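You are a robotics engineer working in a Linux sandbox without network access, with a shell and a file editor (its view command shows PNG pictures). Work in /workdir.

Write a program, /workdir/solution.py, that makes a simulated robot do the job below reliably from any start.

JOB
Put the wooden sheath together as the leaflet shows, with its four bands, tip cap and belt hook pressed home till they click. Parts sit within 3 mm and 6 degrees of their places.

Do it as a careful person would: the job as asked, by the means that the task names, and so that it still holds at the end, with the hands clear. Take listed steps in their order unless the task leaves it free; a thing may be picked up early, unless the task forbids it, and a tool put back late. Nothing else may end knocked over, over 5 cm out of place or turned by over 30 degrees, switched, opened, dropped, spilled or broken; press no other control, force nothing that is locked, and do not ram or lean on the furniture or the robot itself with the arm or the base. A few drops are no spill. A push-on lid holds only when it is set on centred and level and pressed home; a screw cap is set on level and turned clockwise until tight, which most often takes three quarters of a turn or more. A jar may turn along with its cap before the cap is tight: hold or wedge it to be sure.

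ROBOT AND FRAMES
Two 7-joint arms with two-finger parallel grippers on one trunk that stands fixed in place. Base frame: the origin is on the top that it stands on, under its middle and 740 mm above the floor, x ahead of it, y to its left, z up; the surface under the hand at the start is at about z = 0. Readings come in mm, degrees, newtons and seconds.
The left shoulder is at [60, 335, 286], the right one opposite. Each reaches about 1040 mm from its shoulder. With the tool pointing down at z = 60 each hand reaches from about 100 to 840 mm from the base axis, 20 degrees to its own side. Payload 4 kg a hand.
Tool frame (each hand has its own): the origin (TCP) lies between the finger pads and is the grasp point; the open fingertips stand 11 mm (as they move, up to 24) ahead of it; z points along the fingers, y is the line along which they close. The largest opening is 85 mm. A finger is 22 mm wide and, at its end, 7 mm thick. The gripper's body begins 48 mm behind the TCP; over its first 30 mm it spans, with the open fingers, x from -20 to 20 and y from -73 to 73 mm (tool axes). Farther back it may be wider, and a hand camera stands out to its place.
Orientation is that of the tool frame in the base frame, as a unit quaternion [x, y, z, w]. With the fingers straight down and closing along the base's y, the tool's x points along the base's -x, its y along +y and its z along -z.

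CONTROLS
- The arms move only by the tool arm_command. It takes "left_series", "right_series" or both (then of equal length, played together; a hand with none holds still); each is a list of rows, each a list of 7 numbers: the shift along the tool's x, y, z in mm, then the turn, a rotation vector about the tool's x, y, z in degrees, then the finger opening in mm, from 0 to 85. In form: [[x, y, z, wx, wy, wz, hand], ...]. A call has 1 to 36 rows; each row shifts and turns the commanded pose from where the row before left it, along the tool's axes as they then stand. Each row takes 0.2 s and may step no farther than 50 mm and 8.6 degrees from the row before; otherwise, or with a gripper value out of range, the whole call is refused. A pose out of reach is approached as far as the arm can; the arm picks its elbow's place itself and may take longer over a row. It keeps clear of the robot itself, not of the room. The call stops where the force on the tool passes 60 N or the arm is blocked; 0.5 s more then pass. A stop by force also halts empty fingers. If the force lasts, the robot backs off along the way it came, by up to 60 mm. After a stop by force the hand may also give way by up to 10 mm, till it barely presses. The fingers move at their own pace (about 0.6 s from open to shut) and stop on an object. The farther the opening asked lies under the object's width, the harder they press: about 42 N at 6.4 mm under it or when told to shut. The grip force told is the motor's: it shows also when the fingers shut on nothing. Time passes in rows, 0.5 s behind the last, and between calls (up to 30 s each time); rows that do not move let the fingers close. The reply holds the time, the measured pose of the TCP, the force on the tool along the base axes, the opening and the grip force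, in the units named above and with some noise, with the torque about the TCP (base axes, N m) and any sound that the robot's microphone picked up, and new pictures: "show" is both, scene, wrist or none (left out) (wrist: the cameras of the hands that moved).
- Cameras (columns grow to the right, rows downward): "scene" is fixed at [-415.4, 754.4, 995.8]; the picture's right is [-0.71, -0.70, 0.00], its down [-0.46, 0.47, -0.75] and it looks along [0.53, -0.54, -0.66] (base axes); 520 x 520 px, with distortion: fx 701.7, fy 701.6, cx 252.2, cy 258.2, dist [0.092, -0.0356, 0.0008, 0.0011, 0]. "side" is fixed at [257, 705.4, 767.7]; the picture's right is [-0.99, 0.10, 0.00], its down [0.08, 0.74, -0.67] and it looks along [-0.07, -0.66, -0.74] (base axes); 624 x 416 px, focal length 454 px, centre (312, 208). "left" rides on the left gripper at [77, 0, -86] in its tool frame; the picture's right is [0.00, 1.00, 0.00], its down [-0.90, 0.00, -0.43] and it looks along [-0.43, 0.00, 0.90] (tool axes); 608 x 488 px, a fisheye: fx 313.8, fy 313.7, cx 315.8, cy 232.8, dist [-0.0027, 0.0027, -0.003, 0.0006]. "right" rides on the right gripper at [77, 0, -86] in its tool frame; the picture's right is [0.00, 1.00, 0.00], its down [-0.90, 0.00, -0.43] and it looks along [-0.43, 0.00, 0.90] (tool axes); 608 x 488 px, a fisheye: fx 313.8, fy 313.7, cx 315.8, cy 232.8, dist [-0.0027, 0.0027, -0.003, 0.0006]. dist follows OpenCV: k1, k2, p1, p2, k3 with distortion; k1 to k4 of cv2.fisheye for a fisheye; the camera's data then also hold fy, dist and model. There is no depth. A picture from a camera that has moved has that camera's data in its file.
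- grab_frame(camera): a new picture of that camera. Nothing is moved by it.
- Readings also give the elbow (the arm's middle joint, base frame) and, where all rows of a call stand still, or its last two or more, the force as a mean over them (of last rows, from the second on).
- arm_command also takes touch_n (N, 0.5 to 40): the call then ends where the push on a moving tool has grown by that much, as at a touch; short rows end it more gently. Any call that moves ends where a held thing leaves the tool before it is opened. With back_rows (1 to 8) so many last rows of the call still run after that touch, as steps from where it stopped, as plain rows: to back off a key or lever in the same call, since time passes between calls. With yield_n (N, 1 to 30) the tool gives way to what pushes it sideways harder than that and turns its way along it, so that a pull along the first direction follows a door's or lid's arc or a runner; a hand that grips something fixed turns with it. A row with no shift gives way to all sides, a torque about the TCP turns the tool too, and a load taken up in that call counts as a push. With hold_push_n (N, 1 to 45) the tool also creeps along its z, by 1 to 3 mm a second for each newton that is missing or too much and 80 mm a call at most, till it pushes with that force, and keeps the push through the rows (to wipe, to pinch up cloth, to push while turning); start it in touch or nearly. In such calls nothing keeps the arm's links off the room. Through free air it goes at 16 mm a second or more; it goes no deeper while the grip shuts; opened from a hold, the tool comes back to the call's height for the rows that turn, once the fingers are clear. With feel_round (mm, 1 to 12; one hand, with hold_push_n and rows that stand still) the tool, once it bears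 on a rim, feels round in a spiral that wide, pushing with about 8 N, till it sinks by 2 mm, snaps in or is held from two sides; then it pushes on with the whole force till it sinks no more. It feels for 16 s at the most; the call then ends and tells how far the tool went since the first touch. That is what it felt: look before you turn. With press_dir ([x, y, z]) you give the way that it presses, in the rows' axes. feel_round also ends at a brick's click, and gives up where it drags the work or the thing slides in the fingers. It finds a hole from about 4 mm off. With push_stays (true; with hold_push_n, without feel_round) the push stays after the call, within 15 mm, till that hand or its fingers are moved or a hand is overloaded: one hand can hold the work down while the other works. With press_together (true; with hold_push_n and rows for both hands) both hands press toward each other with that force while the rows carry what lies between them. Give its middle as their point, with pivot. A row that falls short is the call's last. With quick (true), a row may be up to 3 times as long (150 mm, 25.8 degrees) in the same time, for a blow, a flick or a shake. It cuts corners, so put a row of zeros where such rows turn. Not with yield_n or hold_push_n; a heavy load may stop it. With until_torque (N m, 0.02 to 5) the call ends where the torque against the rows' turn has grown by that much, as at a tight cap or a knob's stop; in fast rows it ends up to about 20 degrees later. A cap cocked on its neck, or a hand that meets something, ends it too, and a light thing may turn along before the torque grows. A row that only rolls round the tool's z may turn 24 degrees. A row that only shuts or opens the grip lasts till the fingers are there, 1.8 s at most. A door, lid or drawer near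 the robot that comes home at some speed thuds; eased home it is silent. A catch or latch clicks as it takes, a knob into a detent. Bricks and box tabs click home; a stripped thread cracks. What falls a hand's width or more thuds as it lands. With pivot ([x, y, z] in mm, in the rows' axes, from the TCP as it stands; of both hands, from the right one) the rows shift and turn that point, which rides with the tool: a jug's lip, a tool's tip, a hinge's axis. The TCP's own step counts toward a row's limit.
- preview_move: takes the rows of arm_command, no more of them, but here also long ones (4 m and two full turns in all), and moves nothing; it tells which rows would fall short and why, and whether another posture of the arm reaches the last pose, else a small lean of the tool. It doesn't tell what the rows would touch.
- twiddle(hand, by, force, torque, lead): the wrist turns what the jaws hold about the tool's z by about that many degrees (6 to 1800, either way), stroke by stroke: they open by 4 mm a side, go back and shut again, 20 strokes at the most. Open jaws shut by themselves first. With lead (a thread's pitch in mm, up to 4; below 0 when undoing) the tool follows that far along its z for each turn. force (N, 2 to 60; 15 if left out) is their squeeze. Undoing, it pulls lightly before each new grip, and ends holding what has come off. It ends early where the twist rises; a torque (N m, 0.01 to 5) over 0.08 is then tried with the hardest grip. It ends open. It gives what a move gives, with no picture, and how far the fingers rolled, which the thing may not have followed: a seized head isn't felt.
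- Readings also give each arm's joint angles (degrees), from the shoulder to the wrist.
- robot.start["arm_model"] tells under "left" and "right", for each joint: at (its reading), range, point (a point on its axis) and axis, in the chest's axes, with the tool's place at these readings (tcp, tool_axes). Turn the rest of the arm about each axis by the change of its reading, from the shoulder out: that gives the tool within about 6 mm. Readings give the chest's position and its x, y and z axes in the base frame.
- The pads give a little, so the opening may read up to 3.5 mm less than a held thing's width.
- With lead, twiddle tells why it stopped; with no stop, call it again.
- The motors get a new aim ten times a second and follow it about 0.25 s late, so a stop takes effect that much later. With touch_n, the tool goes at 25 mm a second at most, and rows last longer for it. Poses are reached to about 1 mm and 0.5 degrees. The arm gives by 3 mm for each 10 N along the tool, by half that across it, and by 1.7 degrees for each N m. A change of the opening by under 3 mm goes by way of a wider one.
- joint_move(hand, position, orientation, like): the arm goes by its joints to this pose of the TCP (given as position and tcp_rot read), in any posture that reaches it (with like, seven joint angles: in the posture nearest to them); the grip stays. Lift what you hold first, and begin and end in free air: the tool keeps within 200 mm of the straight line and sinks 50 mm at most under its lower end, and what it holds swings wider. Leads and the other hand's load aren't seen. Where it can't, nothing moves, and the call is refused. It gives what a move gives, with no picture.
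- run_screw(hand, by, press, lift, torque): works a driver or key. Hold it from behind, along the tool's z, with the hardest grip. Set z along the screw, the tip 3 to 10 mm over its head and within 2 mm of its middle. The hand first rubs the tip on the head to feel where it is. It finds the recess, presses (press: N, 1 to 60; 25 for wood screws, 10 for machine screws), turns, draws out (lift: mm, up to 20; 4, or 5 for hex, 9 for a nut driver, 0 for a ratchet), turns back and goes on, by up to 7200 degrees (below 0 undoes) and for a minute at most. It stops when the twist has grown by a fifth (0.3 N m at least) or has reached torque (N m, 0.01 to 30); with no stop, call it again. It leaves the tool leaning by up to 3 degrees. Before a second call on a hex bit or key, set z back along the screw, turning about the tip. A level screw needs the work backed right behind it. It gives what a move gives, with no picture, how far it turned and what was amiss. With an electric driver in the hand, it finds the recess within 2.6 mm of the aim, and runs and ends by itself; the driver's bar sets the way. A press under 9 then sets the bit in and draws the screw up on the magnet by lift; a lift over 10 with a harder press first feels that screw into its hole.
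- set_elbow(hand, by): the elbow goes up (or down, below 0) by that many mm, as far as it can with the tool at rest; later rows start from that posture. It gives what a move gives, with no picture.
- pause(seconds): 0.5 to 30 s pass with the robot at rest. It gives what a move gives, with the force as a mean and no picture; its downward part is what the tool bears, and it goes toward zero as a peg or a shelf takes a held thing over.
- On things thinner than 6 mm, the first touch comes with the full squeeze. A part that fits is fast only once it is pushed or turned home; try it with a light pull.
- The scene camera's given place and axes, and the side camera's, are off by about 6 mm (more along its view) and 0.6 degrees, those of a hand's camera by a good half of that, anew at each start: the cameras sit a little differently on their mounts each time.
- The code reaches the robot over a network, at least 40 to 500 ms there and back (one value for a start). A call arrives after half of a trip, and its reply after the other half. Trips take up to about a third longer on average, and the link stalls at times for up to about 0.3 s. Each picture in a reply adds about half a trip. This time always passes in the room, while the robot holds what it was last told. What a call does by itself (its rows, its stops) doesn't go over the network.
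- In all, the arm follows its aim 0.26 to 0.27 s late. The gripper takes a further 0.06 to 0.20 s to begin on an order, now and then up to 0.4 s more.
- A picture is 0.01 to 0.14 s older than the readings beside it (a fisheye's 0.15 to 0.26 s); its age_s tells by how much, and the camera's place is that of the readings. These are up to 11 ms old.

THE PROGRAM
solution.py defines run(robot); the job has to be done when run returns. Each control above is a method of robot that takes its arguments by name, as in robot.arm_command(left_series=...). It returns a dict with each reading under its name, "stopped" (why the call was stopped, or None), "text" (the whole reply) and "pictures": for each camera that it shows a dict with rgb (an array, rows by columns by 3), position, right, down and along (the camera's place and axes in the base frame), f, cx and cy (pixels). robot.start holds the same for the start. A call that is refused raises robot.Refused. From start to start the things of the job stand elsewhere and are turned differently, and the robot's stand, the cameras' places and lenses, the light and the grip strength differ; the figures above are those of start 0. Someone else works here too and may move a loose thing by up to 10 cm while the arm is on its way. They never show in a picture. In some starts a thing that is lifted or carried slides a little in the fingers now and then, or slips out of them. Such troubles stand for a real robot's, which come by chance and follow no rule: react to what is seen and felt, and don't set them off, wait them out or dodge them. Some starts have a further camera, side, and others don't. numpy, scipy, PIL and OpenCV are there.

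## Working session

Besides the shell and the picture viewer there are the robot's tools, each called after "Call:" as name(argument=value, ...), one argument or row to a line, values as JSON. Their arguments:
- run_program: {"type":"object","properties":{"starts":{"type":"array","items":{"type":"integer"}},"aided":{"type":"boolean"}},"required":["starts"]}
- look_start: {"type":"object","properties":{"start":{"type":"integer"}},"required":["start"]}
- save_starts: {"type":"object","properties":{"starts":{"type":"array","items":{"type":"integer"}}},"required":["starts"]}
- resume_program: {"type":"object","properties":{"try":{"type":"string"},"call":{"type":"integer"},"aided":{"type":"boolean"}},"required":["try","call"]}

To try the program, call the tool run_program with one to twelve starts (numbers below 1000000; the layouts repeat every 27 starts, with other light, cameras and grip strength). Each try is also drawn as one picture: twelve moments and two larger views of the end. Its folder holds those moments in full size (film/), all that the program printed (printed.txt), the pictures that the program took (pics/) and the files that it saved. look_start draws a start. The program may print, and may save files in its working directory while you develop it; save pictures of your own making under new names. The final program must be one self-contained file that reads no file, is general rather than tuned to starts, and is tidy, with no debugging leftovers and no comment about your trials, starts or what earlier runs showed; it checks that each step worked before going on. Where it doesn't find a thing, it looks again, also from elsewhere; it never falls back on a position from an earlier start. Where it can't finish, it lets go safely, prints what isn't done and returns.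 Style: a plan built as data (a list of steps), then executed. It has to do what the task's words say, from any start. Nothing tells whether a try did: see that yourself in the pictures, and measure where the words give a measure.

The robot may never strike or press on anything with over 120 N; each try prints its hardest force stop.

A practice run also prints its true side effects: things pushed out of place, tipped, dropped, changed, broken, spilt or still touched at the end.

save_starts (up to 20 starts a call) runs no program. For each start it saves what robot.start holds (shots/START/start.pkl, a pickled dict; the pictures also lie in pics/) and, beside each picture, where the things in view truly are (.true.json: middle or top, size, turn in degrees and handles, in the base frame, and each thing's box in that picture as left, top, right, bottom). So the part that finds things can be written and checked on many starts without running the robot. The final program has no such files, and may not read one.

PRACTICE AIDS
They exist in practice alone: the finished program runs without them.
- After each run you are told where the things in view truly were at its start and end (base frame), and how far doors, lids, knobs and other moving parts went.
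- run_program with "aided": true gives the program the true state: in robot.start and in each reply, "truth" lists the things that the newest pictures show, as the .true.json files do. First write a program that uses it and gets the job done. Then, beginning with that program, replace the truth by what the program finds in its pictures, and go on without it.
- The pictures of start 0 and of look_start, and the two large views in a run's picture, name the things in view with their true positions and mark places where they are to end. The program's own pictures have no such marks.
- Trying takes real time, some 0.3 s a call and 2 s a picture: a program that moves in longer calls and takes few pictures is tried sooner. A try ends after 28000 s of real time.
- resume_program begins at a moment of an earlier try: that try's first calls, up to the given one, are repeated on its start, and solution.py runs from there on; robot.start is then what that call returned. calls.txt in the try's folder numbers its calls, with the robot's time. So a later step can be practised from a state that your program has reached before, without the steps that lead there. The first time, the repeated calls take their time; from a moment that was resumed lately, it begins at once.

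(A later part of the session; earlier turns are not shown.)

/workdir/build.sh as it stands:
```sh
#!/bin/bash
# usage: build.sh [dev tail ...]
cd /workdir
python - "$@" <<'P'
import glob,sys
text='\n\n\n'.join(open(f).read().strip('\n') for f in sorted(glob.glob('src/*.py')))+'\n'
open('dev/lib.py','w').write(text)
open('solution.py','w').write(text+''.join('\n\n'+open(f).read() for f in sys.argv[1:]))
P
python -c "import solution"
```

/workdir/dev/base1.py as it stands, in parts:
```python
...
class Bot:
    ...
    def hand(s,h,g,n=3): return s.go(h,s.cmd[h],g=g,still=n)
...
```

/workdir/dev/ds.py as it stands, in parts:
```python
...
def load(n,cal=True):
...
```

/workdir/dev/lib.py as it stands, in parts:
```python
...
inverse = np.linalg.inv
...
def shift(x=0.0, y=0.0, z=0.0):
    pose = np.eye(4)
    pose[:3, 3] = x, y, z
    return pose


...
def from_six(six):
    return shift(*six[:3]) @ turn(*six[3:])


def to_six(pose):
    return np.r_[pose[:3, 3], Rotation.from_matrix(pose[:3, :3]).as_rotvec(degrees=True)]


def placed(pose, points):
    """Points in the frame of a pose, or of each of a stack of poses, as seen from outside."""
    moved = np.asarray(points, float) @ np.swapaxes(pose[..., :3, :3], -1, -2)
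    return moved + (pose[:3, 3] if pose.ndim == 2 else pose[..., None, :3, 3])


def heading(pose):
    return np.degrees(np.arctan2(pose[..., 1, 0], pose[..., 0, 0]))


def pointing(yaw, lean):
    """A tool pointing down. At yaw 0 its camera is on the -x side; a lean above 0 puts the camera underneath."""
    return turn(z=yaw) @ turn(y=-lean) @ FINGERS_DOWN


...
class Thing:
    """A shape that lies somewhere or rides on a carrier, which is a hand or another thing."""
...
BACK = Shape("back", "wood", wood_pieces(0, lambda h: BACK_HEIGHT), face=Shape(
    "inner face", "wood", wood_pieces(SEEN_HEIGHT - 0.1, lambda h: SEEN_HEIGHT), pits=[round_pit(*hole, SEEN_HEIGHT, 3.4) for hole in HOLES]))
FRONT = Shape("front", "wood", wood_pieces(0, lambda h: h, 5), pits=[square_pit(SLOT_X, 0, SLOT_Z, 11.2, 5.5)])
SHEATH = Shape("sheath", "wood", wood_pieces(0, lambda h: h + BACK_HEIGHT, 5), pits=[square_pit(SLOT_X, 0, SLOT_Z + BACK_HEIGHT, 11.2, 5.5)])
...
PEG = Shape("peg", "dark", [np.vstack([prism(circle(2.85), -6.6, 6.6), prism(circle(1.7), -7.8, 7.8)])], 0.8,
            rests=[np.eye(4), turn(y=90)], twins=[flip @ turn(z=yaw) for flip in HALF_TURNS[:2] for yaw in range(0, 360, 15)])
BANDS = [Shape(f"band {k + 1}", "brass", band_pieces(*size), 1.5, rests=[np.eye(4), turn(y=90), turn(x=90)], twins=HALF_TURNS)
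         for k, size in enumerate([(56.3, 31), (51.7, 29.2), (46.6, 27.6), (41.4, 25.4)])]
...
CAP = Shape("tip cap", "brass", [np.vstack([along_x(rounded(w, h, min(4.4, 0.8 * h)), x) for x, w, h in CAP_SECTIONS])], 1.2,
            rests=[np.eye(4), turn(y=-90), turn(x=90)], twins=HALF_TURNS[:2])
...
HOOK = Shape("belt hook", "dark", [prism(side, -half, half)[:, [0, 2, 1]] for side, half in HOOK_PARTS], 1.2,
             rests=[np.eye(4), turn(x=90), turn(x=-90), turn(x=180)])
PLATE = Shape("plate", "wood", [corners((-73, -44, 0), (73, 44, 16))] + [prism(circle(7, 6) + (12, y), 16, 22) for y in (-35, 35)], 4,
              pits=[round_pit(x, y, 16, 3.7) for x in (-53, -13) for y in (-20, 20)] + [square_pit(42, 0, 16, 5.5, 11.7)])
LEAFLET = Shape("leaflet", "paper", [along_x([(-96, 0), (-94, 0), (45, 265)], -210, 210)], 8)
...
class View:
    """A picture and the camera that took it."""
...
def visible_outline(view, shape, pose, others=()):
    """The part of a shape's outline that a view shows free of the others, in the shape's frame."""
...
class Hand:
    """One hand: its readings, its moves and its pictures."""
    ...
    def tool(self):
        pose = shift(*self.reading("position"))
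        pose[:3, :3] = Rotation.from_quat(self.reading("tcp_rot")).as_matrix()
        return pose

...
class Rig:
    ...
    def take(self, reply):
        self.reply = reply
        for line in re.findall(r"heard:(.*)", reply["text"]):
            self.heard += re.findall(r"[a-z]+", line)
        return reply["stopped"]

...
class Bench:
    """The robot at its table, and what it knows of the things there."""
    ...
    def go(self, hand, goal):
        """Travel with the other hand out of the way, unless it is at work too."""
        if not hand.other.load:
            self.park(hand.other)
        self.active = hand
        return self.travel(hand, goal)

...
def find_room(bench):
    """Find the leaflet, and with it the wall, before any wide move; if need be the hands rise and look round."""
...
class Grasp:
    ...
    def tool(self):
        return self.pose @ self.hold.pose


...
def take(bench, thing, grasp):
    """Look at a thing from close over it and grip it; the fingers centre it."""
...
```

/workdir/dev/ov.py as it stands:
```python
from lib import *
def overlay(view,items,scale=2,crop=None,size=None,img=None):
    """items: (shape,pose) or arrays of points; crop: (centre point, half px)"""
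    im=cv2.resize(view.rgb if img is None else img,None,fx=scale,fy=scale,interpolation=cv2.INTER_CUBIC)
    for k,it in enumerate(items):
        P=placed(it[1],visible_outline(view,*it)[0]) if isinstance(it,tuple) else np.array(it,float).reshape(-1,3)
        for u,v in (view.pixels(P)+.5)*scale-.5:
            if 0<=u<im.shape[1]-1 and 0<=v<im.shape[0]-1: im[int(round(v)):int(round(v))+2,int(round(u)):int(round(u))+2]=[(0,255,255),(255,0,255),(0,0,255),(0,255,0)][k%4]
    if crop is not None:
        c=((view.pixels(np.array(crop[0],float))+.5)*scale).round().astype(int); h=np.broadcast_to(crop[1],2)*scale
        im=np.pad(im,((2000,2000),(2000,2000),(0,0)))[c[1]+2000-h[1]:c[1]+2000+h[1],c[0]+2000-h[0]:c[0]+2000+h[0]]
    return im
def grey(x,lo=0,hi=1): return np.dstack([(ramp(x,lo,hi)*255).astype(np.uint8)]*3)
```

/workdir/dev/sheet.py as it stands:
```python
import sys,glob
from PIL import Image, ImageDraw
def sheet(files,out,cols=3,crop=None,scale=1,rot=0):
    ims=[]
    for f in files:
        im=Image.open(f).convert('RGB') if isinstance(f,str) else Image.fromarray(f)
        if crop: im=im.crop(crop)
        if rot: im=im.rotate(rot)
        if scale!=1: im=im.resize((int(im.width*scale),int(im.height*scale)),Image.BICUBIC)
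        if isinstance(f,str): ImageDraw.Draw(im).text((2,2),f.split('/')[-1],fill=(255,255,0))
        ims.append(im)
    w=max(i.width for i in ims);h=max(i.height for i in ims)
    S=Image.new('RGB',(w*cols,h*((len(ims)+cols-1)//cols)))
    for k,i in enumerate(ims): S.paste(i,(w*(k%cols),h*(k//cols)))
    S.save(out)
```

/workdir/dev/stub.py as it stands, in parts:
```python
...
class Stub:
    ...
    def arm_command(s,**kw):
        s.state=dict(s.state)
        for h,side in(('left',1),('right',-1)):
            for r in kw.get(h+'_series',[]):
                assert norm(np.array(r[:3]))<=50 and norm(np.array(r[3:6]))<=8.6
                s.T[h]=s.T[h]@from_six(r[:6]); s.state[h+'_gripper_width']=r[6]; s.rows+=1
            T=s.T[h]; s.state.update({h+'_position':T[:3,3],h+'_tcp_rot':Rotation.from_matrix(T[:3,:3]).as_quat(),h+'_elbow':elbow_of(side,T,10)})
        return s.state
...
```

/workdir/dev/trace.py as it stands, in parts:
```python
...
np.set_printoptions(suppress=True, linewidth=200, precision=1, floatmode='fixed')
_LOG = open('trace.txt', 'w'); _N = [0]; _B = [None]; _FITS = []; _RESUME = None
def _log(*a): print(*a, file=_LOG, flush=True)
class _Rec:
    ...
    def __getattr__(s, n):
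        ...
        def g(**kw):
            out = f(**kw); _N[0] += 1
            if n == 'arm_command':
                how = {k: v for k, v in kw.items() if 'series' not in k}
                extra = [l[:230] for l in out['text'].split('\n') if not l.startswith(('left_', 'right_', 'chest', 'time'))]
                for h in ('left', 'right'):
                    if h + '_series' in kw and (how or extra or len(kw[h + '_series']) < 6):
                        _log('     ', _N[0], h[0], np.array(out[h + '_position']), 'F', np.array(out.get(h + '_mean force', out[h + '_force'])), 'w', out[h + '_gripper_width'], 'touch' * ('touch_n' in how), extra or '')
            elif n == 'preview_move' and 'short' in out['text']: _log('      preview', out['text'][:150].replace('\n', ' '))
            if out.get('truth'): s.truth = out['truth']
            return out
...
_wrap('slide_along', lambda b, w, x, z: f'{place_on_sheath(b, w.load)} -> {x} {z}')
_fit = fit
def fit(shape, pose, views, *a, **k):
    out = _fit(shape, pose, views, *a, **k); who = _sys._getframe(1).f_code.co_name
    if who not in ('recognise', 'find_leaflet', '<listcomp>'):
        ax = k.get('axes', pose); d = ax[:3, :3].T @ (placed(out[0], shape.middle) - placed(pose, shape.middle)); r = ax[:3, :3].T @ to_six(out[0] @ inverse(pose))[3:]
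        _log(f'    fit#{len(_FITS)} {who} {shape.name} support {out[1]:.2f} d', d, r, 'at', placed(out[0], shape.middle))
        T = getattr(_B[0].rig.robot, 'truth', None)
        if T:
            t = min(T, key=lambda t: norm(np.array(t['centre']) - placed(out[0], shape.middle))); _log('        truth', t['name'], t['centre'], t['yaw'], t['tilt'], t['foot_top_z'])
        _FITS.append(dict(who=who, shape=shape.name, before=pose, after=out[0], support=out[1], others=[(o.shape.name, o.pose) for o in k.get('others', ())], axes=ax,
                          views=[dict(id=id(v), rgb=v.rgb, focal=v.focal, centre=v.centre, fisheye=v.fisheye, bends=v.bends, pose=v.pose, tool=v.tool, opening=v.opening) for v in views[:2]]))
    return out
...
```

```bash
cd /workdir; python - <<'P'
s=open('dev/trace.py').read()
s=s.replace("not l.startswith(('left_', 'right_', 'chest', 'time'))]","not l.startswith(('left_', 'right_', 'chest', 'time', 'left joints', 'right joints'))]")
s=s.replace("(how or extra or len(kw[h + '_series']) < 6)","(how or extra or _V[0])").replace("_N = [0];","_N = [0]; _V = [0];")
s=s.replace("l[:230] for","l.replace('the force on the tool changed by as much as was asked', 'force').replace('stopped in ', '')[:200] for")
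s=s.replace("'at', placed(out[0], shape.middle))\n        T","'at', placed(out[0], shape.middle), f'{heading(out[0]):.2f}', end=' ')\n        T").replace("print(*a, file=_LOG, flush=True)","print(*a, file=_LOG, flush=True, **k)").replace("def _log(*a):","def _log(*a, **k):")
s=s.replace("_log('        truth', t['name'], t['centre'], t['yaw'], t['tilt'], t['foot_top_z'])","_log('T', np.array(t['centre']).astype(int), int(t['yaw']), t['tilt'], end='')\n        _log()")
s=s.replace("_fit = fit\n","""_settle = Hand.settle
def _s(h, goal, *a, **k):
    n = _N[0]; _settle(h, goal, *a, **k); _log(f'      settle x{_N[0] - n}', h.tool[:3, 3] - goal[:3, 3], to_six(h.tool @ inverse(goal))[3:])
Hand.settle = _s
_push = push_home
def push_home(*a):
    _V[0] = 1
    try: return _push(*a)
    finally: _V[0] = 0
_fit = fit
""")
open('dev/trace.py','w').write(s)
P
cat > dev/fv.py <<'P'
import sys,pickle,glob; sys.path.insert(0,'/workdir/dev')
from lib import *
from ov import *
from sheet import sheet
np.set_printoptions(suppress=True,linewidth=170,precision=2)
SH={s.name:s for s in (BACK,FRONT,SHEATH,PEG,CAP,HOOK,PLATE,LEAFLET,*BANDS)}
class H: pass
def mk(d):
    v=View.__new__(View); v.rgb=cv2.imdecode(d['rgb'],1); v.images={}
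    for k in('focal','centre','fisheye','bends','tool','opening'): setattr(v,k,d[k])
    v.hand=H(); v.hand.mount=inverse(d['tool'])@d['pose']; return v
def fits(run):
    F=pickle.load(open(glob.glob(f'/workdir/runs/{run}*/fits.pkl')[0],'rb'))
    return F
def get(f): return SH[f['shape']],[mk(d) for d in f['views']],[Thing(SH[n],p) for n,p in f['others']]
if __name__=='__main__':
    F=fits(sys.argv[1]); ims=[]; half=int(sys.argv[2])
    for k in sys.argv[3:]:
        f=F[int(k)]; sh,V,O=get(f)
        for v in V:
            P=placed(f['after'],visible_outline(v,sh,f['after'],O)[0])
            ims.append(overlay(v,[P],1) if not half else overlay(v,[P],max(1,round(200/half)),(placed(f['after'],sh.middle),half)))
    sheet(ims,'/workdir/pics/a.png',min(len(ims),3 if not half else 4))
P
python dev/fv.py 027 0 8 12 7
cat > dev/e13.py <<'P'
def run(robot):
    b=Bench(robot); find_room(b); h=b.hands[1]; b.go(h,shift(260,-100,80)@pointing(-110,0))
    import pickle; R=[]; rng=np.random.default_rng(0)
    def mv(d,still=1):
        r=robot.arm_command(right_series=[[*map(float,d),85.]]+[[0]*6+[85.]]*still); b.rig.take(r); R.append((d,h.tool,r['right_joint angles']))
    mv(np.zeros(6))
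    for size in (0,.01,.05,.2,1):
        for s in (1,1,1,-1,-1,-1,1,-1): mv(np.array([s*size,0,0,0,0,0]))
    for k in range(10): mv(np.array([0,0,1.,0,0,0]))
    for k in range(3):
        mv(np.array([0,0,-20.,0,0,0])); mv(np.array([0,0,20.,0,0,0]))
    pickle.dump(R,open('r.pkl','wb'))
P
./build.sh dev/e13.py
```

```text
(no output)
```

Call:
run_program(
  starts=[13],
  aided=true,
)

```text
start 13: the program ran to its end; ended at 83 s after 63 calls; force stops 0; side effects: none; picture: runs/028_start13/film.png
truly, at the start (base frame, mm): sheath back middle [243.0, 69.0, 6.0], turned -103.0 degrees; carved sheath front middle [338.0, 26.0, 9.0], turned -89.0 degrees; sheath peg middle [157.0, 25.0, 8.0], turned 86.0 degrees; sheath peg middle [325.0, 231.0, 8.0], turned -169.0 degrees; sheath peg middle [279.0, 284.0, 8.0], turned 173.0 degrees; sheath peg middle [157.0, 75.0, 8.0], turned -16.0 degrees; brass band middle [349.0, -255.0, 16.0], turned 133.0 degrees; brass band middle [180.0, -214.0, 15.0], turned -121.0 degrees; brass band middle [279.0, -301.0, 14.0], turned -90.0 degrees; brass band middle [300.0, -186.0, 13.0], turned -141.0 degrees; brass tip cap middle [254.0, -381.0, 12.0], turned 119.0 degrees; belt hook middle [102.0, 240.0, 14.0], turned 101.0 degrees; sheath leaflet middle [526.0, 19.0, 133.0], turned -91.0 degrees
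truly, at the end (base frame, mm): sheath back middle [243.0, 69.0, 6.0], turned -103.0 degrees; carved sheath front middle [338.0, 26.0, 9.0], turned -89.0 degrees; sheath peg middle [157.0, 25.0, 8.0], turned 86.0 degrees; sheath peg middle [325.0, 231.0, 8.0], turned -169.0 degrees; sheath peg middle [279.0, 284.0, 8.0], turned 173.0 degrees; sheath peg middle [157.0, 75.0, 8.0], turned -16.0 degrees; brass band middle [349.0, -255.0, 16.0], turned 133.0 degrees; brass band middle [180.0, -214.0, 15.0], turned -121.0 degrees; brass band middle [279.0, -301.0, 14.0], turned -90.0 degrees; brass band middle [300.0, -186.0, 13.0], turned -141.0 degrees; brass tip cap middle [254.0, -381.0, 12.0], turned 119.0 degrees; belt hook middle [102.0, 240.0, 14.0], turned 101.0 degrees; sheath leaflet middle [526.0, 19.0, 133.0], turned -91.0 degrees
```

View /workdir/pics/a.png

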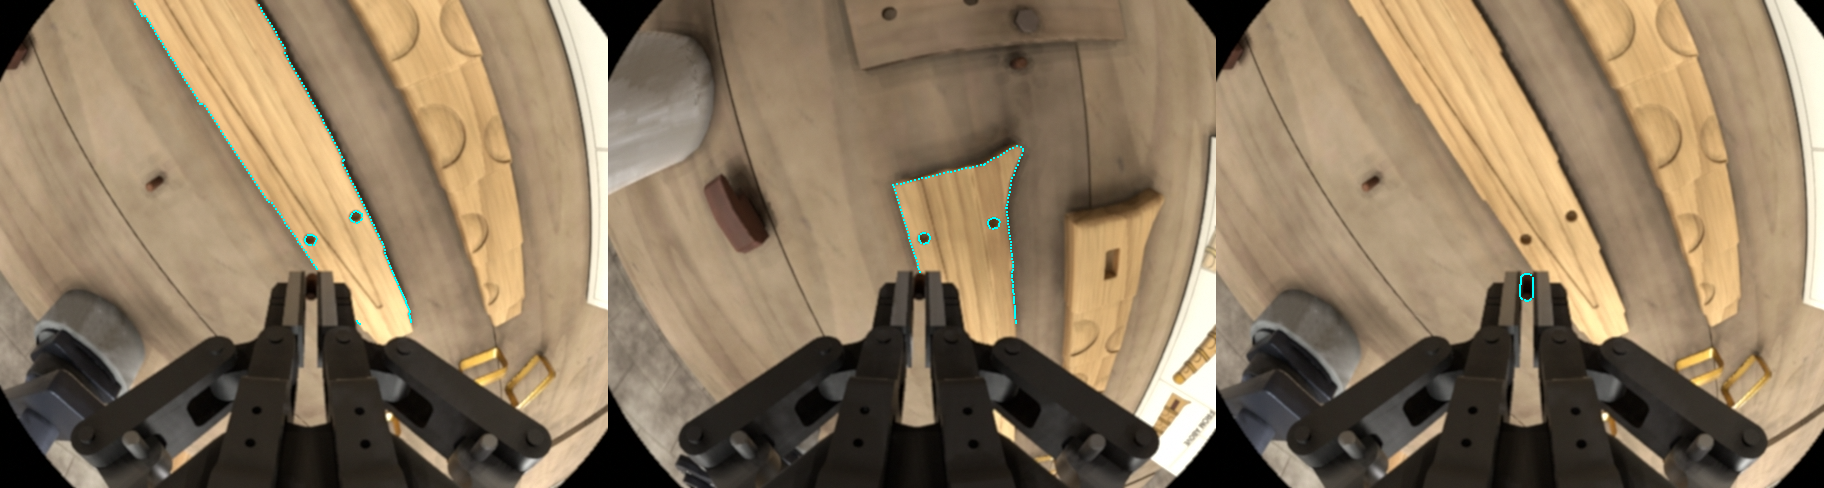

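```bash
cd /workdir; cat > dev/q4.py <<'P'
from fv import *
R=pickle.load(open('runs/028_start13/r.pkl','rb')); C=R[0][1]
for d,T,q in R[1:]:
    C=C@from_six(d); print(d[[0,2]],to_six(inverse(C)@T).round(2),(np.array(q)-R[0][2]).round(1))
M=pickle.load(open('dev/mounts.pkl','rb'))[13]; S=pickle.load(open('runs/027_start13/state_129.pkl','rb'))
for k,h in enumerate(('left','right')): print(to_six(S['mounts'][k]@inverse(M[h])))
P
python dev/q4.py | cut -c1-120
```

```text
[0 0] [ 0. -0.  0.  0. -0.  0.] [0. 0. 0. 0. 0. 0. 0.]
[0 0] [ 0. -0.  0.  0. -0.  0.] [0. 0. 0. 0. 0. 0. 0.]
[0 0] [ 0. -0.  0.  0. -0.  0.] [0. 0. 0. 0. 0. 0. 0.]
[0 0] [ 0. -0.  0.  0. -0.  0.] [0. 0. 0. 0. 0. 0. 0.]
[0 0] [ 0. -0.  0.  0. -0.  0.] [0. 0. 0. 0. 0. 0. 0.]
[0 0] [ 0. -0.  0.  0. -0.  0.] [0. 0. 0. 0. 0. 0. 0.]
[0 0] [ 0. -0.  0.  0. -0.  0.] [0. 0. 0. 0. 0. 0. 0.]
[0 0] [ 0. -0.  0.  0. -0.  0.] [0. 0. 0. 0. 0. 0. 0.]
[0.01 0.  ] [-0.01 -0.    0.    0.   -0.    0.  ] [0. 0. 0. 0. 0. 0. 0.]
[0.01 0.  ] [-0.02 -0.   -0.    0.   -0.    0.  ] [0. 0. 0. 0. 0. 0. 0.]
[0.01 0.  ] [-0.03 -0.   -0.    0.   -0.    0.  ] [0. 0. 0. 0. 0. 0. 0.]
[-0.01  0.  ] [-0.02 -0.   -0.    0.   -0.    0.  ] [0. 0. 0. 0. 0. 0. 0.]
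[-0.01  0.  ] [-0.01 -0.    0.    0.   -0.    0.  ] [0. 0. 0. 0. 0. 0. 0.]
[-0.01  0.  ] [ 0. -0.  0.  0. -0.  0.] [0. 0. 0. 0. 0. 0. 0.]
[0.01 0.  ] [-0.01 -0.    0.    0.   -0.    0.  ] [0. 0. 0. 0. 0. 0. 0.]
[-0.01  0.  ] [ 0. -0.  0.  0. -0.  0.] [0. 0. 0. 0. 0. 0. 0.]
[0.05 0.  ] [-0.05 -0.    0.    0.   -0.    0.  ] [0. 0. 0. 0. 0. 0. 0.]
[0.05 0.  ] [-0.1 -0.  -0.   0.  -0.   0. ] [0. 0. 0. 0. 0. 0. 0.]
[0.05 0.  ] [-0.6  0.8  0.   0.  -0.   0. ] [-0.2  0.   0.   0.   0.   0.   0.2]
[-0.05  0.  ] [-0.46  0.77  0.    0.   -0.    0.  ] [-0.2  0.   0.   0.   0.   0.   0.2]
[-0.05  0.  ] [-0.5  0.8  0.   0.  -0.   0. ] [-0.2  0.   0.   0.   0.   0.   0.2]
[-0.05  0.  ] [-0.45  0.8   0.    0.   -0.    0.  ] [-0.2  0.   0.   0.   0.   0.   0.2]
[0.05 0.  ] [-0.5  0.8  0.   0.  -0.   0. ] [-0.2  0.   0.   0.   0.   0.   0.2]
[-0.05  0.  ] [-0.45  0.8   0.    0.   -0.    0.  ] [-0.2  0.   0.   0.   0.   0.   0.2]
[0.2 0. ] [-0.65  0.8   0.    0.   -0.    0.  ] [-0.2  0.   0.   0.   0.   0.   0.2]
[0.2 0. ] [-0.76  0.77  0.    0.   -0.    0.  ] [-0.2  0.   0.   0.   0.   0.   0.2]
[0.2 0. ] [-1.05  0.8   0.    0.   -0.    0.  ] [-0.2  0.   0.   0.   0.   0.   0.2]
[-0.2  0. ] [-0.76  0.77  0.    0.   -0.    0.  ] [-0.2  0.   0.   0.   0.   0.   0.2]
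[-0.2  0. ] [-0.56  0.77  0.    0.   -0.    0.  ] [-0.2  0.   0.   0.   0.   0.   0.2]
[-0.2  0. ] [-0.45  0.8   0.    0.   -0.    0.  ] [-0.2  0.   0.   0.   0.   0.   0.2]
[0.2 0. ] [-0.65  0.8   0.    0.   -0.    0.  ] [-0.2  0.   0.   0.   0.   0.   0.2]
[-0.2  0. ] [-0.45  0.8   0.    0.   -0.    0.  ] [-0.2  0.   0.   0.   0.   0.   0.2]
[1 0] [-0.39  1.38  0.11  0.   -0.    0.  ] [-0.2  0.   0.  -0.2  0.   0.1  0.2]
[1 0] [-0.12  0.49 -0.09  0.   -0.    0.  ] [ 0.   0.1  0.1 -0.3  0.   0.2  0.1]
[1 0] [-0.13  0.87  0.11  0.   -0.    0.  ] [ 0.   0.2  0.1 -0.5  0.   0.3  0.1]
[-1  0] [-0.21  0.52  0.11  0.   -0.    0.  ] [ 0.   0.1  0.1 -0.3  0.   0.2  0. ]
[-1  0] [-0.57  0.59 -0.29  0.   -0.    0.  ] [-0.1  0.   0.  -0.1  0.   0.1  0.1]
[-1  0] [-0.76  1.13  0.11  0.   -0.    0.  ] [-0.3 -0.1  0.   0.1  0.   0.   0.3]
[1 0] [-0.42  0.43 -0.1   0.   -0.    0.  ] [-0.1  0.   0.  -0.1  0.   0.1  0.1]
[-1  0] [-0.54 -0.02 -0.1   0.   -0.    0.  ] [-0.1 -0.1  0.   0.1  0.   0.   0.1]
[0. 1.] [-0.83  0.93  0.2   0.   -0.    0.  ] [-0.2  0.1  0.2  0.1  0.1 -0.2  0.1]
[0. 1.] [-0.65  0.86  0.1   0.   -0.    0.  ] [ 0.   0.2  0.3  0.2  0.3 -0.4  0. ]
[0. 1.] [-0.84  0.92  0.    0.   -0.    0.  ] [ 0.1  0.4  0.5  0.3  0.4 -0.6 -0.1]
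[0. 1.] [-0.84  0.91  0.    0.   -0.    0.  ] [ 0.2  0.5  0.6  0.3  0.6 -0.8 -0.3]
[0. 1.] [-0.81  1.    0.1   0.   -0.    0.  ] [ 0.4  0.7  0.8  0.4  0.7 -1.1 -0.4]
[0. 1.] [-0.75  0.86  0.2   0.   -0.    0.  ] [ 0.5  0.8  0.9  0.5  0.8 -1.3 -0.5]
[0. 1.] [-0.81  0.99  0.    0.   -0.    0.  ] [ 0.6  1.   1.1  0.5  1.  -1.5 -0.6]
[0. 1.] [-0.79  0.76  0.    0.   -0.    0.  ] [ 0.7  1.1  1.2  0.6  1.1 -1.7 -0.8]
[0. 1.] [-0.89  0.78  0.3   0.   -0.    0.  ] [ 0.9  1.3  1.4  0.6  1.2 -1.9 -0.9]
[0. 1.] [-0.86  0.87  0.2   0.   -0.    0.  ] [ 1.   1.4  1.6  0.7  1.4 -2.2 -1. ]
[  0. -20.] [-0.68 -0.42 -0.1   0.   -0.    0.  ] [-1.2 -1.6 -1.3 -0.5 -1.3  2.1  1.2]
[ 0. 20.] [-0.92 -0.48 -0.71  0.   -0.    0.  ] [ 1.1  1.3  1.4  0.7  1.3 -2.  -1.2]
[  0. -20.] [-1.5  -0.33 -0.31  0.   -0.    0.  ] [-1.4 -1.7 -1.4 -0.4 -1.3  2.   1.3]
[ 0. 20.] [-1.48  0.04 -0.4   0.   -0.    0.  ] [ 1.   1.3  1.4  0.8  1.4 -2.1 -1.1]
[  0. -20.] [-0.9  -0.45 -0.11  0.   -0.    0.  ] [-1.3 -1.6 -1.4 -0.5 -1.2  2.1  1.2]
[ 0. 20.] [-1.31  0.5   0.2   0.   -0.    0.  ] [ 0.9  1.4  1.4  0.8  1.5 -2.2 -1.2]
[ 0.19  0.42 -1.12  0.13  0.01 -0.53]
[-0.01  0.22 -1.25  0.03  0.12 -0.76]
```

```bash
cd /workdir; cat > dev/q4.py <<'P'
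from fv import *
R=pickle.load(open('runs/028_start13/r.pkl','rb')); C=R[0][1]
np.set_printoptions(precision=5)
for d,T,q in R[0:1]+R[19:20]+R[33:37]+R[-3:]: print(T[:3,3],Rotation.from_matrix(T[:3,:3]).as_quat(),q)
A=pickle.load(open('runs/025_start13/arm.pkl','rb'))
for a in A[20:24]: print(a['left_tcp_rot'],a['right_tcp_rot'])
P
python dev/q4.py | cut -c1-170; grep -n "def to_six" -A2 dev/lib.py; grep -n "pose = tool" -B8 -A2 dev/lib.py
```

```text
[260.7 -99.2  79.6] [0.8189  0.57393 0.003   0.002  ] [32.5, 25.4, -21.5, 130.1, 20.7, 27.3, -0.6]
[261.3 -99.9  79.6] [0.8189  0.57393 0.003   0.002  ] [32.3, 25.4, -21.5, 130.1, 20.7, 27.3, -0.4]
[262.2 -99.1  79.5] [0.8189  0.57393 0.003   0.002  ] [32.3, 25.4, -21.5, 129.9, 20.7, 27.4, -0.4]
[261.8 -97.6  79.7] [0.8189  0.57393 0.003   0.002  ] [32.5, 25.5, -21.4, 129.8, 20.7, 27.5, -0.5]
[262.5 -96.8  79.5] [0.8189  0.57393 0.003   0.002  ] [32.5, 25.6, -21.4, 129.6, 20.7, 27.6, -0.5]
[261.8 -97.7  79.5] [0.8189  0.57393 0.003   0.002  ] [32.5, 25.5, -21.4, 129.8, 20.7, 27.5, -0.6]
[ 260.3 -100.6   70. ] [0.8189  0.57393 0.003   0.002  ] [33.5, 26.7, -20.1, 130.9, 22.1, 25.2, -1.7]
[259.9 -99.9  89.7] [0.8189  0.57393 0.003   0.002  ] [31.2, 23.8, -22.9, 129.6, 19.5, 29.4, 0.6]
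[ 260.8 -100.6   69.4] [0.8189  0.57393 0.003   0.002  ] [33.4, 26.8, -20.1, 130.9, 22.2, 25.1, -1.8]
[-0.588, 0.766, -0.159, -0.207] [1.0, 0.001, 0.001, 0.001]
[0.973, -0.17, 0.155, 0.029] [1.0, 0.001, 0.001, 0.001]
[0.992, -0.001, 0.13, -0.002] [1.0, 0.001, 0.001, 0.001]
[0.991, -0.001, 0.131, -0.002] [1.0, 0.001, 0.001, 0.001]
63:def to_six(pose):
64-    return np.r_[pose[:3, 3], Rotation.from_matrix(pose[:3, :3]).as_rotvec(degrees=True)]
65-
868-        return np.array(self.rig.reply[f"{self.name}_{what}"], float)
869-
870-    @property
871-    def tool(self):
872-        pose = shift(*self.reading("position"))
873-        pose[:3, :3] = Rotation.from_quat(self.reading("tcp_rot")).as_matrix()
874-        return pose
875-
876:    pose = tool
877-
878-    @property
```

```bash
cd /workdir && ls && wc -l src/*.py && cat build.sh && cat src/00_head.py src/10_geometry.py src/20_shapes.py
```

```text
build.sh
dev
mont.py
pics
runs
shots
solution.py
src
start0
   19 src/00_head.py
  111 src/10_geometry.py
  163 src/20_shapes.py
  193 src/30_views.py
  174 src/40_finding.py
  301 src/50_arms.py
   62 src/55_holds.py
  103 src/60_bench.py
  159 src/65_survey.py
  162 src/70_handling.py
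   84 src/75_joining.py
  175 src/80_banding.py
   38 src/90_plan.py
 1744 total
#!/bin/bash
# usage: build.sh [dev tail ...]
cd /workdir
python - "$@" <<'P'
import glob,sys
text='\n\n\n'.join(open(f).read().strip('\n') for f in sorted(glob.glob('src/*.py')))+'\n'
open('dev/lib.py','w').write(text)
open('solution.py','w').write(text+''.join('\n\n'+open(f).read() for f in sys.argv[1:]))
P
python -c "import solution" 
"""Put the banded sheath together: pegs, front, four bands, tip cap and belt hook.

Lengths are in mm, angles in degrees, forces in N; a pose is a 4 x 4 matrix in the base frame.
The file goes from the bottom up: geometry, the parts' shapes, seeing, the arms, the skills, the plan.
"""
import functools
import itertools
import re
from dataclasses import dataclass, field

import cv2
import numpy as np
from scipy.optimize import least_squares, linear_sum_assignment
from scipy.spatial import ConvexHull, cKDTree
from scipy.spatial.transform import Rotation


class Trouble(Exception):
    """Something did not go as planned; the step is tried again from a new look."""
# ---------------------------------------------------------------- geometry

UP = np.array([0.0, 0.0, 1.0])
FINGERS_DOWN = np.diag([-1.0, 1.0, -1.0, 1.0])
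WRIST_TO_TCP = 309.5
inverse = np.linalg.inv


def norm(v):
    return np.linalg.norm(v, axis=-1)


def unit(v):
    return v / np.maximum(norm(v), 1e-9)[..., None]


def dot(a, b):
    return (a * b).sum(-1)


def wrap(angle):
    return (angle + 180) % 360 - 180


def shift(x=0.0, y=0.0, z=0.0):
    pose = np.eye(4)
    pose[:3, 3] = x, y, z
    return pose


def turn(x=0.0, y=0.0, z=0.0):
    """The turn about the origin that has this rotation vector."""
    pose = np.eye(4)
    pose[:3, :3] = Rotation.from_rotvec([x, y, z], degrees=True).as_matrix()
    return pose


def from_six(six):
    return shift(*six[:3]) @ turn(*six[3:])


def to_six(pose):
    return np.r_[pose[:3, 3], Rotation.from_matrix(pose[:3, :3]).as_rotvec(degrees=True)]


def placed(pose, points):
    """Points in the frame of a pose, or of each of a stack of poses, as seen from outside."""
    moved = np.asarray(points, float) @ np.swapaxes(pose[..., :3, :3], -1, -2)
    return moved + (pose[:3, 3] if pose.ndim == 2 else pose[..., None, :3, 3])


def heading(pose):
    return np.degrees(np.arctan2(pose[..., 1, 0], pose[..., 0, 0]))


def pointing(yaw, lean):
    """A tool pointing down. At yaw 0 its camera is on the -x side; a lean above 0 puts the camera underneath."""
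    return turn(z=yaw) @ turn(y=-lean) @ FINGERS_DOWN


def wrist_of(tools):
    return tools[..., :3, 3] - WRIST_TO_TCP * tools[..., :3, 2]


def to_stance(tool):
    """A tool pose as numbers that blend well: the wrist's x and y, the TCP's z, then yaw, pitch and roll."""
    angles = Rotation.from_matrix((tool @ FINGERS_DOWN)[:3, :3]).as_euler("ZYX", degrees=True)
    return np.r_[wrist_of(tool)[:2], tool[2, 3], angles]


def from_stances(stances):
    tools = np.tile(np.eye(4), (len(stances), 1, 1))
    tools[:, :3, :3] = Rotation.from_euler("ZYX", stances[:, 3:], degrees=True).as_matrix() @ FINGERS_DOWN[:3, :3]
    tools[:, :3, 3] = stances[:, :3] + WRIST_TO_TCP * tools[:, :3, 2] * (1, 1, 0)
    return tools


def blend(stances, step, swing):
    """Tool poses along the legs between stances, about step mm and at most swing degrees apart."""
    out = []
    for a, b in zip(stances, stances[1:]):
        length = 12 * norm(np.diff(from_stances(np.linspace(a, b, 13))[:, :3, 3], axis=0)).max()
        count = int(np.ceil(max(length / step, np.abs(b[3:] - a[3:]).sum() / swing, 1e-3)))
        out.append(np.linspace(a, b, count + 1)[1:])
    return from_stances(np.vstack(out))


def corners(low, high):
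    return np.array(list(itertools.product(*zip(low, high))), float)


def box_skin(low, high, gap):
    """Points on the faces of a box, at most gap apart."""
    axes = [np.linspace(a, b, int(np.ceil((b - a) / gap)) + 1) for a, b in zip(low, high)]
    grid = np.stack(np.meshgrid(*axes), -1).reshape(-1, 3)
    return grid[(np.isclose(grid, low) | np.isclose(grid, high)).any(1)]


def thinned(points, gap):
    """The lowest point in each cell of a grid."""
    points = points[np.argsort(points[:, 2])]
    return points[np.unique((points / gap).round(), axis=0, return_index=True)[1]]


def circle(radius, count=12):
    angles = np.linspace(0, 2 * np.pi, count, endpoint=False)
    return radius * np.stack([np.cos(angles), np.sin(angles)], 1)


def prism(outline, bottom, top):
    return np.array([(x, y, z) for x, y in outline for z in (bottom, top)], float)
# ---------------------------------------------------------------- the shapes of the things

class Shape:
    """A body made of convex pieces, with points along their edges.

    Pits are the rims of its holes, rests the ways it can lie, twins the turns that leave it looking the same.
    If it has a face, that is what shows clear edges.
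    """

    def __init__(self, name, colour, pieces, gap=2.0, pits=(), rests=(np.eye(4),), twins=(np.eye(4),), face=None):
        self.name, self.colour, self.pieces, self.pits, self.twins = name, colour, pieces, pits, twins
        self.points, self.face = np.vstack(pieces), face or self
        self.middle = (self.points.min(0) + self.points.max(0)) / 2
        self.rests = [shift(z=-placed(rest, self.points - self.middle)[:, 2].min()) @ rest @ shift(*-self.middle) for rest in rests]
        self.planes, self.rims, edges, walked = [], [], [], 0.0
        for hull in map(ConvexHull, pieces):
            rows = []
            for face, k in itertools.product(range(len(hull.simplices)), range(3)):
                normals = hull.equations[[face, hull.neighbors[face, k]], :3]
                if face < hull.neighbors[face, k] and normals[0] @ normals[1] < 0.9999:
                    a, b = hull.points[np.delete(hull.simplices[face], k)]
                    rows += [(a + at * unit(b - a), unit(b - a), *normals) for at in np.arange(-walked % gap, norm(b - a), gap)]
                    walked += norm(b - a)
            self.planes.append(np.unique(hull.equations.round(6), axis=0))
            self.rims.append(np.vstack([hull.points] + [row[0] for row in rows[::3]]))
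            edges += rows
        self.edges, self.skin = np.array(edges), thinned(np.vstack(self.rims), 4 * gap)

    def crossed(self, eye, ends, far=np.inf):
        """Which lines of sight pass through the body before they have gone far times the way to their ends."""
        hit = np.zeros(len(ends), bool)
        for planes in self.planes:
            rate = (ends - eye) @ planes[:, :3].T + 1e-12
            cut = -(planes[:, :3] @ eye + planes[:, 3]) / rate
            hit |= np.where(rate < 0, cut, 0).max(1) < np.where(rate > 0, cut, far).min(1, initial=far)
        return hit

    def outline(self, eye):
        """Points of the outline seen from a place, and at each the way from the body's colour to the other one."""
        points, ways, one, two = self.edges.transpose(1, 0, 2)
        out = unit(np.cross(ways, points - eye))
        out *= np.sign(dot(out, one + two))[:, None]
        keep = dot(one, points - eye) * dot(two, points - eye) < 0
        keep[keep] = ~self.crossed(eye, points[keep] + 0.3 * out[keep])
        points, out = [points[keep]], [out[keep]]
        for rim in self.pits:
            across = unit(np.cross(np.roll(rim, -1, 0) - np.roll(rim, 1, 0), rim - eye))
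            points.append(rim)
            out.append(across * np.sign(dot(across, rim.mean(0) - rim))[:, None])
        return np.vstack(points), np.vstack(out)


class Thing:
    """A shape that lies somewhere or rides on a carrier, which is a hand or another thing."""

    def __init__(self, shape, pose=None):
        self.shape, self.carrier = shape, None
        self.seat = pose            # its pose in the carrier's frame
        self.lost = pose is None
        self.home = False           # whether it has been pressed home

    @property
    def pose(self):
        return self.carrier.pose @ self.seat if self.carrier else self.seat

    @pose.setter
    def pose(self, pose):
        self.seat, self.lost = inverse(self.carrier.pose) @ pose if self.carrier else pose, False

    @property
    def middle(self):
        return placed(self.pose, self.shape.middle)

    def ride(self, carrier):
        pose, self.carrier = self.pose, carrier
        self.pose = pose

    def moves_with(self, other):
        return other in (self, self.carrier) or (isinstance(self.carrier, Thing) and self.carrier.moves_with(other))

    def solids(self):
        return [placed(self.pose, piece) for piece in self.shape.pieces]


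def round_pit(x, y, z, radius):
    return np.c_[circle(radius, 16), np.zeros(16)] + (x, y, z)


def square_pit(x, y, z, half_x, half_y):
    steps = np.linspace(-0.75, 0.75, 6)
    rim = [(t, -1) for t in steps] + [(1, t) for t in steps] + [(-t, 1) for t in steps] + [(-1, -t) for t in steps]
    return np.c_[np.multiply(rim, (half_x, half_y)), np.zeros(len(rim))] + (x, y, z)


def rounded(half_width, half_height, radius):
    """The four corner arcs of a rectangle."""
    angles = np.radians(np.add.outer([0, 90, 180, 270], [0, 30, 60, 90]))
    centres = np.array([(1, 1), (-1, 1), (-1, -1), (1, -1)]) * (half_width - radius, half_height - radius)
    return centres[:, None] + radius * np.stack([np.cos(angles), np.sin(angles)], -1)


def along_x(outline, *xs):
    return np.array([(x, y, z) for y, z in np.reshape(outline, (-1, 2)) for x in xs], float)


def band_pieces(width, height, radius=4.6, wall=0.7, length=14.7):
    outer, inner = rounded(width / 2, height / 2, radius), rounded(width / 2 - wall, height / 2 - wall, radius - wall)
    bends = [np.vstack([outer[k], inner[k, [0, -1]]]) for k in range(4)]
    walls = [np.array([outer[k - 1, -1], inner[k - 1, -1], outer[k, 0], inner[k, 0]]) for k in range(4)]
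    return [along_x(outline, -length / 2, length / 2) for outline in bends + walls]


# The sheath's frame: origin in the middle of the mouth's lower edge, x toward the tip, z up.
# Its sections, each by two ends: x, half width, the front's height, and how far along x the rounding goes.
SECTIONS = np.array([[(0, 29.2, 17.6, 0.8), (70, 28.5, 18.4, 0)], [(70, 27.1, 17.3, 0), (135, 26.2, 16.6, 0)],
                     [(135, 24.8, 15.4, 0), (200, 23.7, 14.6, 0)], [(200, 22.2, 13.6, 0), (260, 21, 12.9, 0)],
                     [(260, 19.6, 11.9, 0), (315, 17.4, 11.1, 0)], [(315, 16.3, 10.1, 0), (335, 13.3, 8.4, -0.55)]])
# The spur's two pieces, by corners: x, y and the way that the rounding goes.
SPUR = [[(0, 20, 0.8, 0), (-7, 41.2, 0.65, -0.2), (-4, 43.7, 0.25, -0.6), (12, 34.2, 0, -1), (12, 20, 0, 0)],
        [(12, 20, 0, 0), (12, 34.2, 0, -1), (29, 28.7, 0, -1), (29, 20, 0, 0)]]
BACK_HEIGHT, SEEN_HEIGHT = 11.0, 10.0       # of the back's inner face: where it is touched, and where it is seen
HOLES = [(35, 20.5), (35, -20.5), (232, 14.8), (232, -14.8)]
SLOT_X, SLOT_Z = 35.2, 18.0


def wood_pieces(bottom, top, radius=0.0):
    """The sheath's outline as convex pieces with rounded upper edges; top(h) is the height where the front's is h."""
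    outlines = [[(x, side * w, dx, -side, h) for x, w, h, dx in ends for side in (1, -1)] for ends in SECTIONS]
    pieces = []
    for outline in outlines + [[(*corner, 17.6) for corner in piece] for piece in SPUR]:
        pieces.append(np.array([point for x, y, dx, dy, h in outline for point in [(x, y, bottom)] + [
            (x + a * radius * dx, y + a * radius * dy, top(h) - b * radius) for a, b in ((0, 1), (0.29, 0.29), (1, 0))]]))
    return pieces


def half_width(x):
    return np.interp(x, *SECTIONS.reshape(-1, 4).T[:2])


BACK = Shape("back", "wood", wood_pieces(0, lambda h: BACK_HEIGHT), face=Shape(
    "inner face", "wood", wood_pieces(SEEN_HEIGHT - 0.1, lambda h: SEEN_HEIGHT), pits=[round_pit(*hole, SEEN_HEIGHT, 3.4) for hole in HOLES]))
FRONT = Shape("front", "wood", wood_pieces(0, lambda h: h, 5), pits=[square_pit(SLOT_X, 0, SLOT_Z, 11.2, 5.5)])
SHEATH = Shape("sheath", "wood", wood_pieces(0, lambda h: h + BACK_HEIGHT, 5), pits=[square_pit(SLOT_X, 0, SLOT_Z + BACK_HEIGHT, 11.2, 5.5)])

HALF_TURNS = [np.eye(4), turn(x=180), turn(y=180), turn(z=180)]
PEG = Shape("peg", "dark", [np.vstack([prism(circle(2.85), -6.6, 6.6), prism(circle(1.7), -7.8, 7.8)])], 0.8,
            rests=[np.eye(4), turn(y=90)], twins=[flip @ turn(z=yaw) for flip in HALF_TURNS[:2] for yaw in range(0, 360, 15)])
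BANDS = [Shape(f"band {k + 1}", "brass", band_pieces(*size), 1.5, rests=[np.eye(4), turn(y=90), turn(x=90)], twins=HALF_TURNS)
         for k, size in enumerate([(56.3, 31), (51.7, 29.2), (46.6, 27.6), (41.4, 25.4)])]
CAP_SECTIONS = [(0, 16.6, 11.9), (2.5, 17.4, 11.8), (20, 17.3, 11.2), (27, 15.1, 10.4), (32, 10.3, 8.7), (34.3, 4.7, 4.4)]
CAP = Shape("tip cap", "brass", [np.vstack([along_x(rounded(w, h, min(4.4, 0.8 * h)), x) for x, w, h in CAP_SECTIONS])], 1.2,
            rests=[np.eye(4), turn(y=-90), turn(x=90)], twins=HALF_TURNS[:2])
# The hook from the side, with half its width: tenon, body and overhang. Its origin is where the tenon meets the body.
HOOK_PARTS = [([(-10.9, 0), (-10.9, -7.6), (-10, -8.6), (10, -8.6), (10.9, -7.6), (10.9, 0)], 4.5),
              ([(-16.5, 0), (16.1, 0), (13.5, 8.7), (9.6, 17.4), (-11.5, 16.2), (-16.8, 11.3)], 8.8),
              ([(13.5, 8.7), (29.7, 9.2), (33, 10.8), (30.1, 13.7), (9.6, 17.4)], 8.8)]
HOOK = Shape("belt hook", "dark", [prism(side, -half, half)[:, [0, 2, 1]] for side, half in HOOK_PARTS], 1.2,
             rests=[np.eye(4), turn(x=90), turn(x=-90), turn(x=180)])

PLATE = Shape("plate", "wood", [corners((-73, -44, 0), (73, 44, 16))] + [prism(circle(7, 6) + (12, y), 16, 22) for y in (-35, 35)], 4,
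              pits=[round_pit(x, y, 16, 3.7) for x in (-53, -13) for y in (-20, 20)] + [square_pit(42, 0, 16, 5.5, 11.7)])
LEAFLET = Shape("leaflet", "paper", [along_x([(-96, 0), (-94, 0), (45, 265)], -210, 210)], 8)
LEAFLET_SOLIDS = [corners((-220, -104 + 7.05 * i, 0), (220, 106, 13.25 * (i + 1))) for i in range(20)]
```

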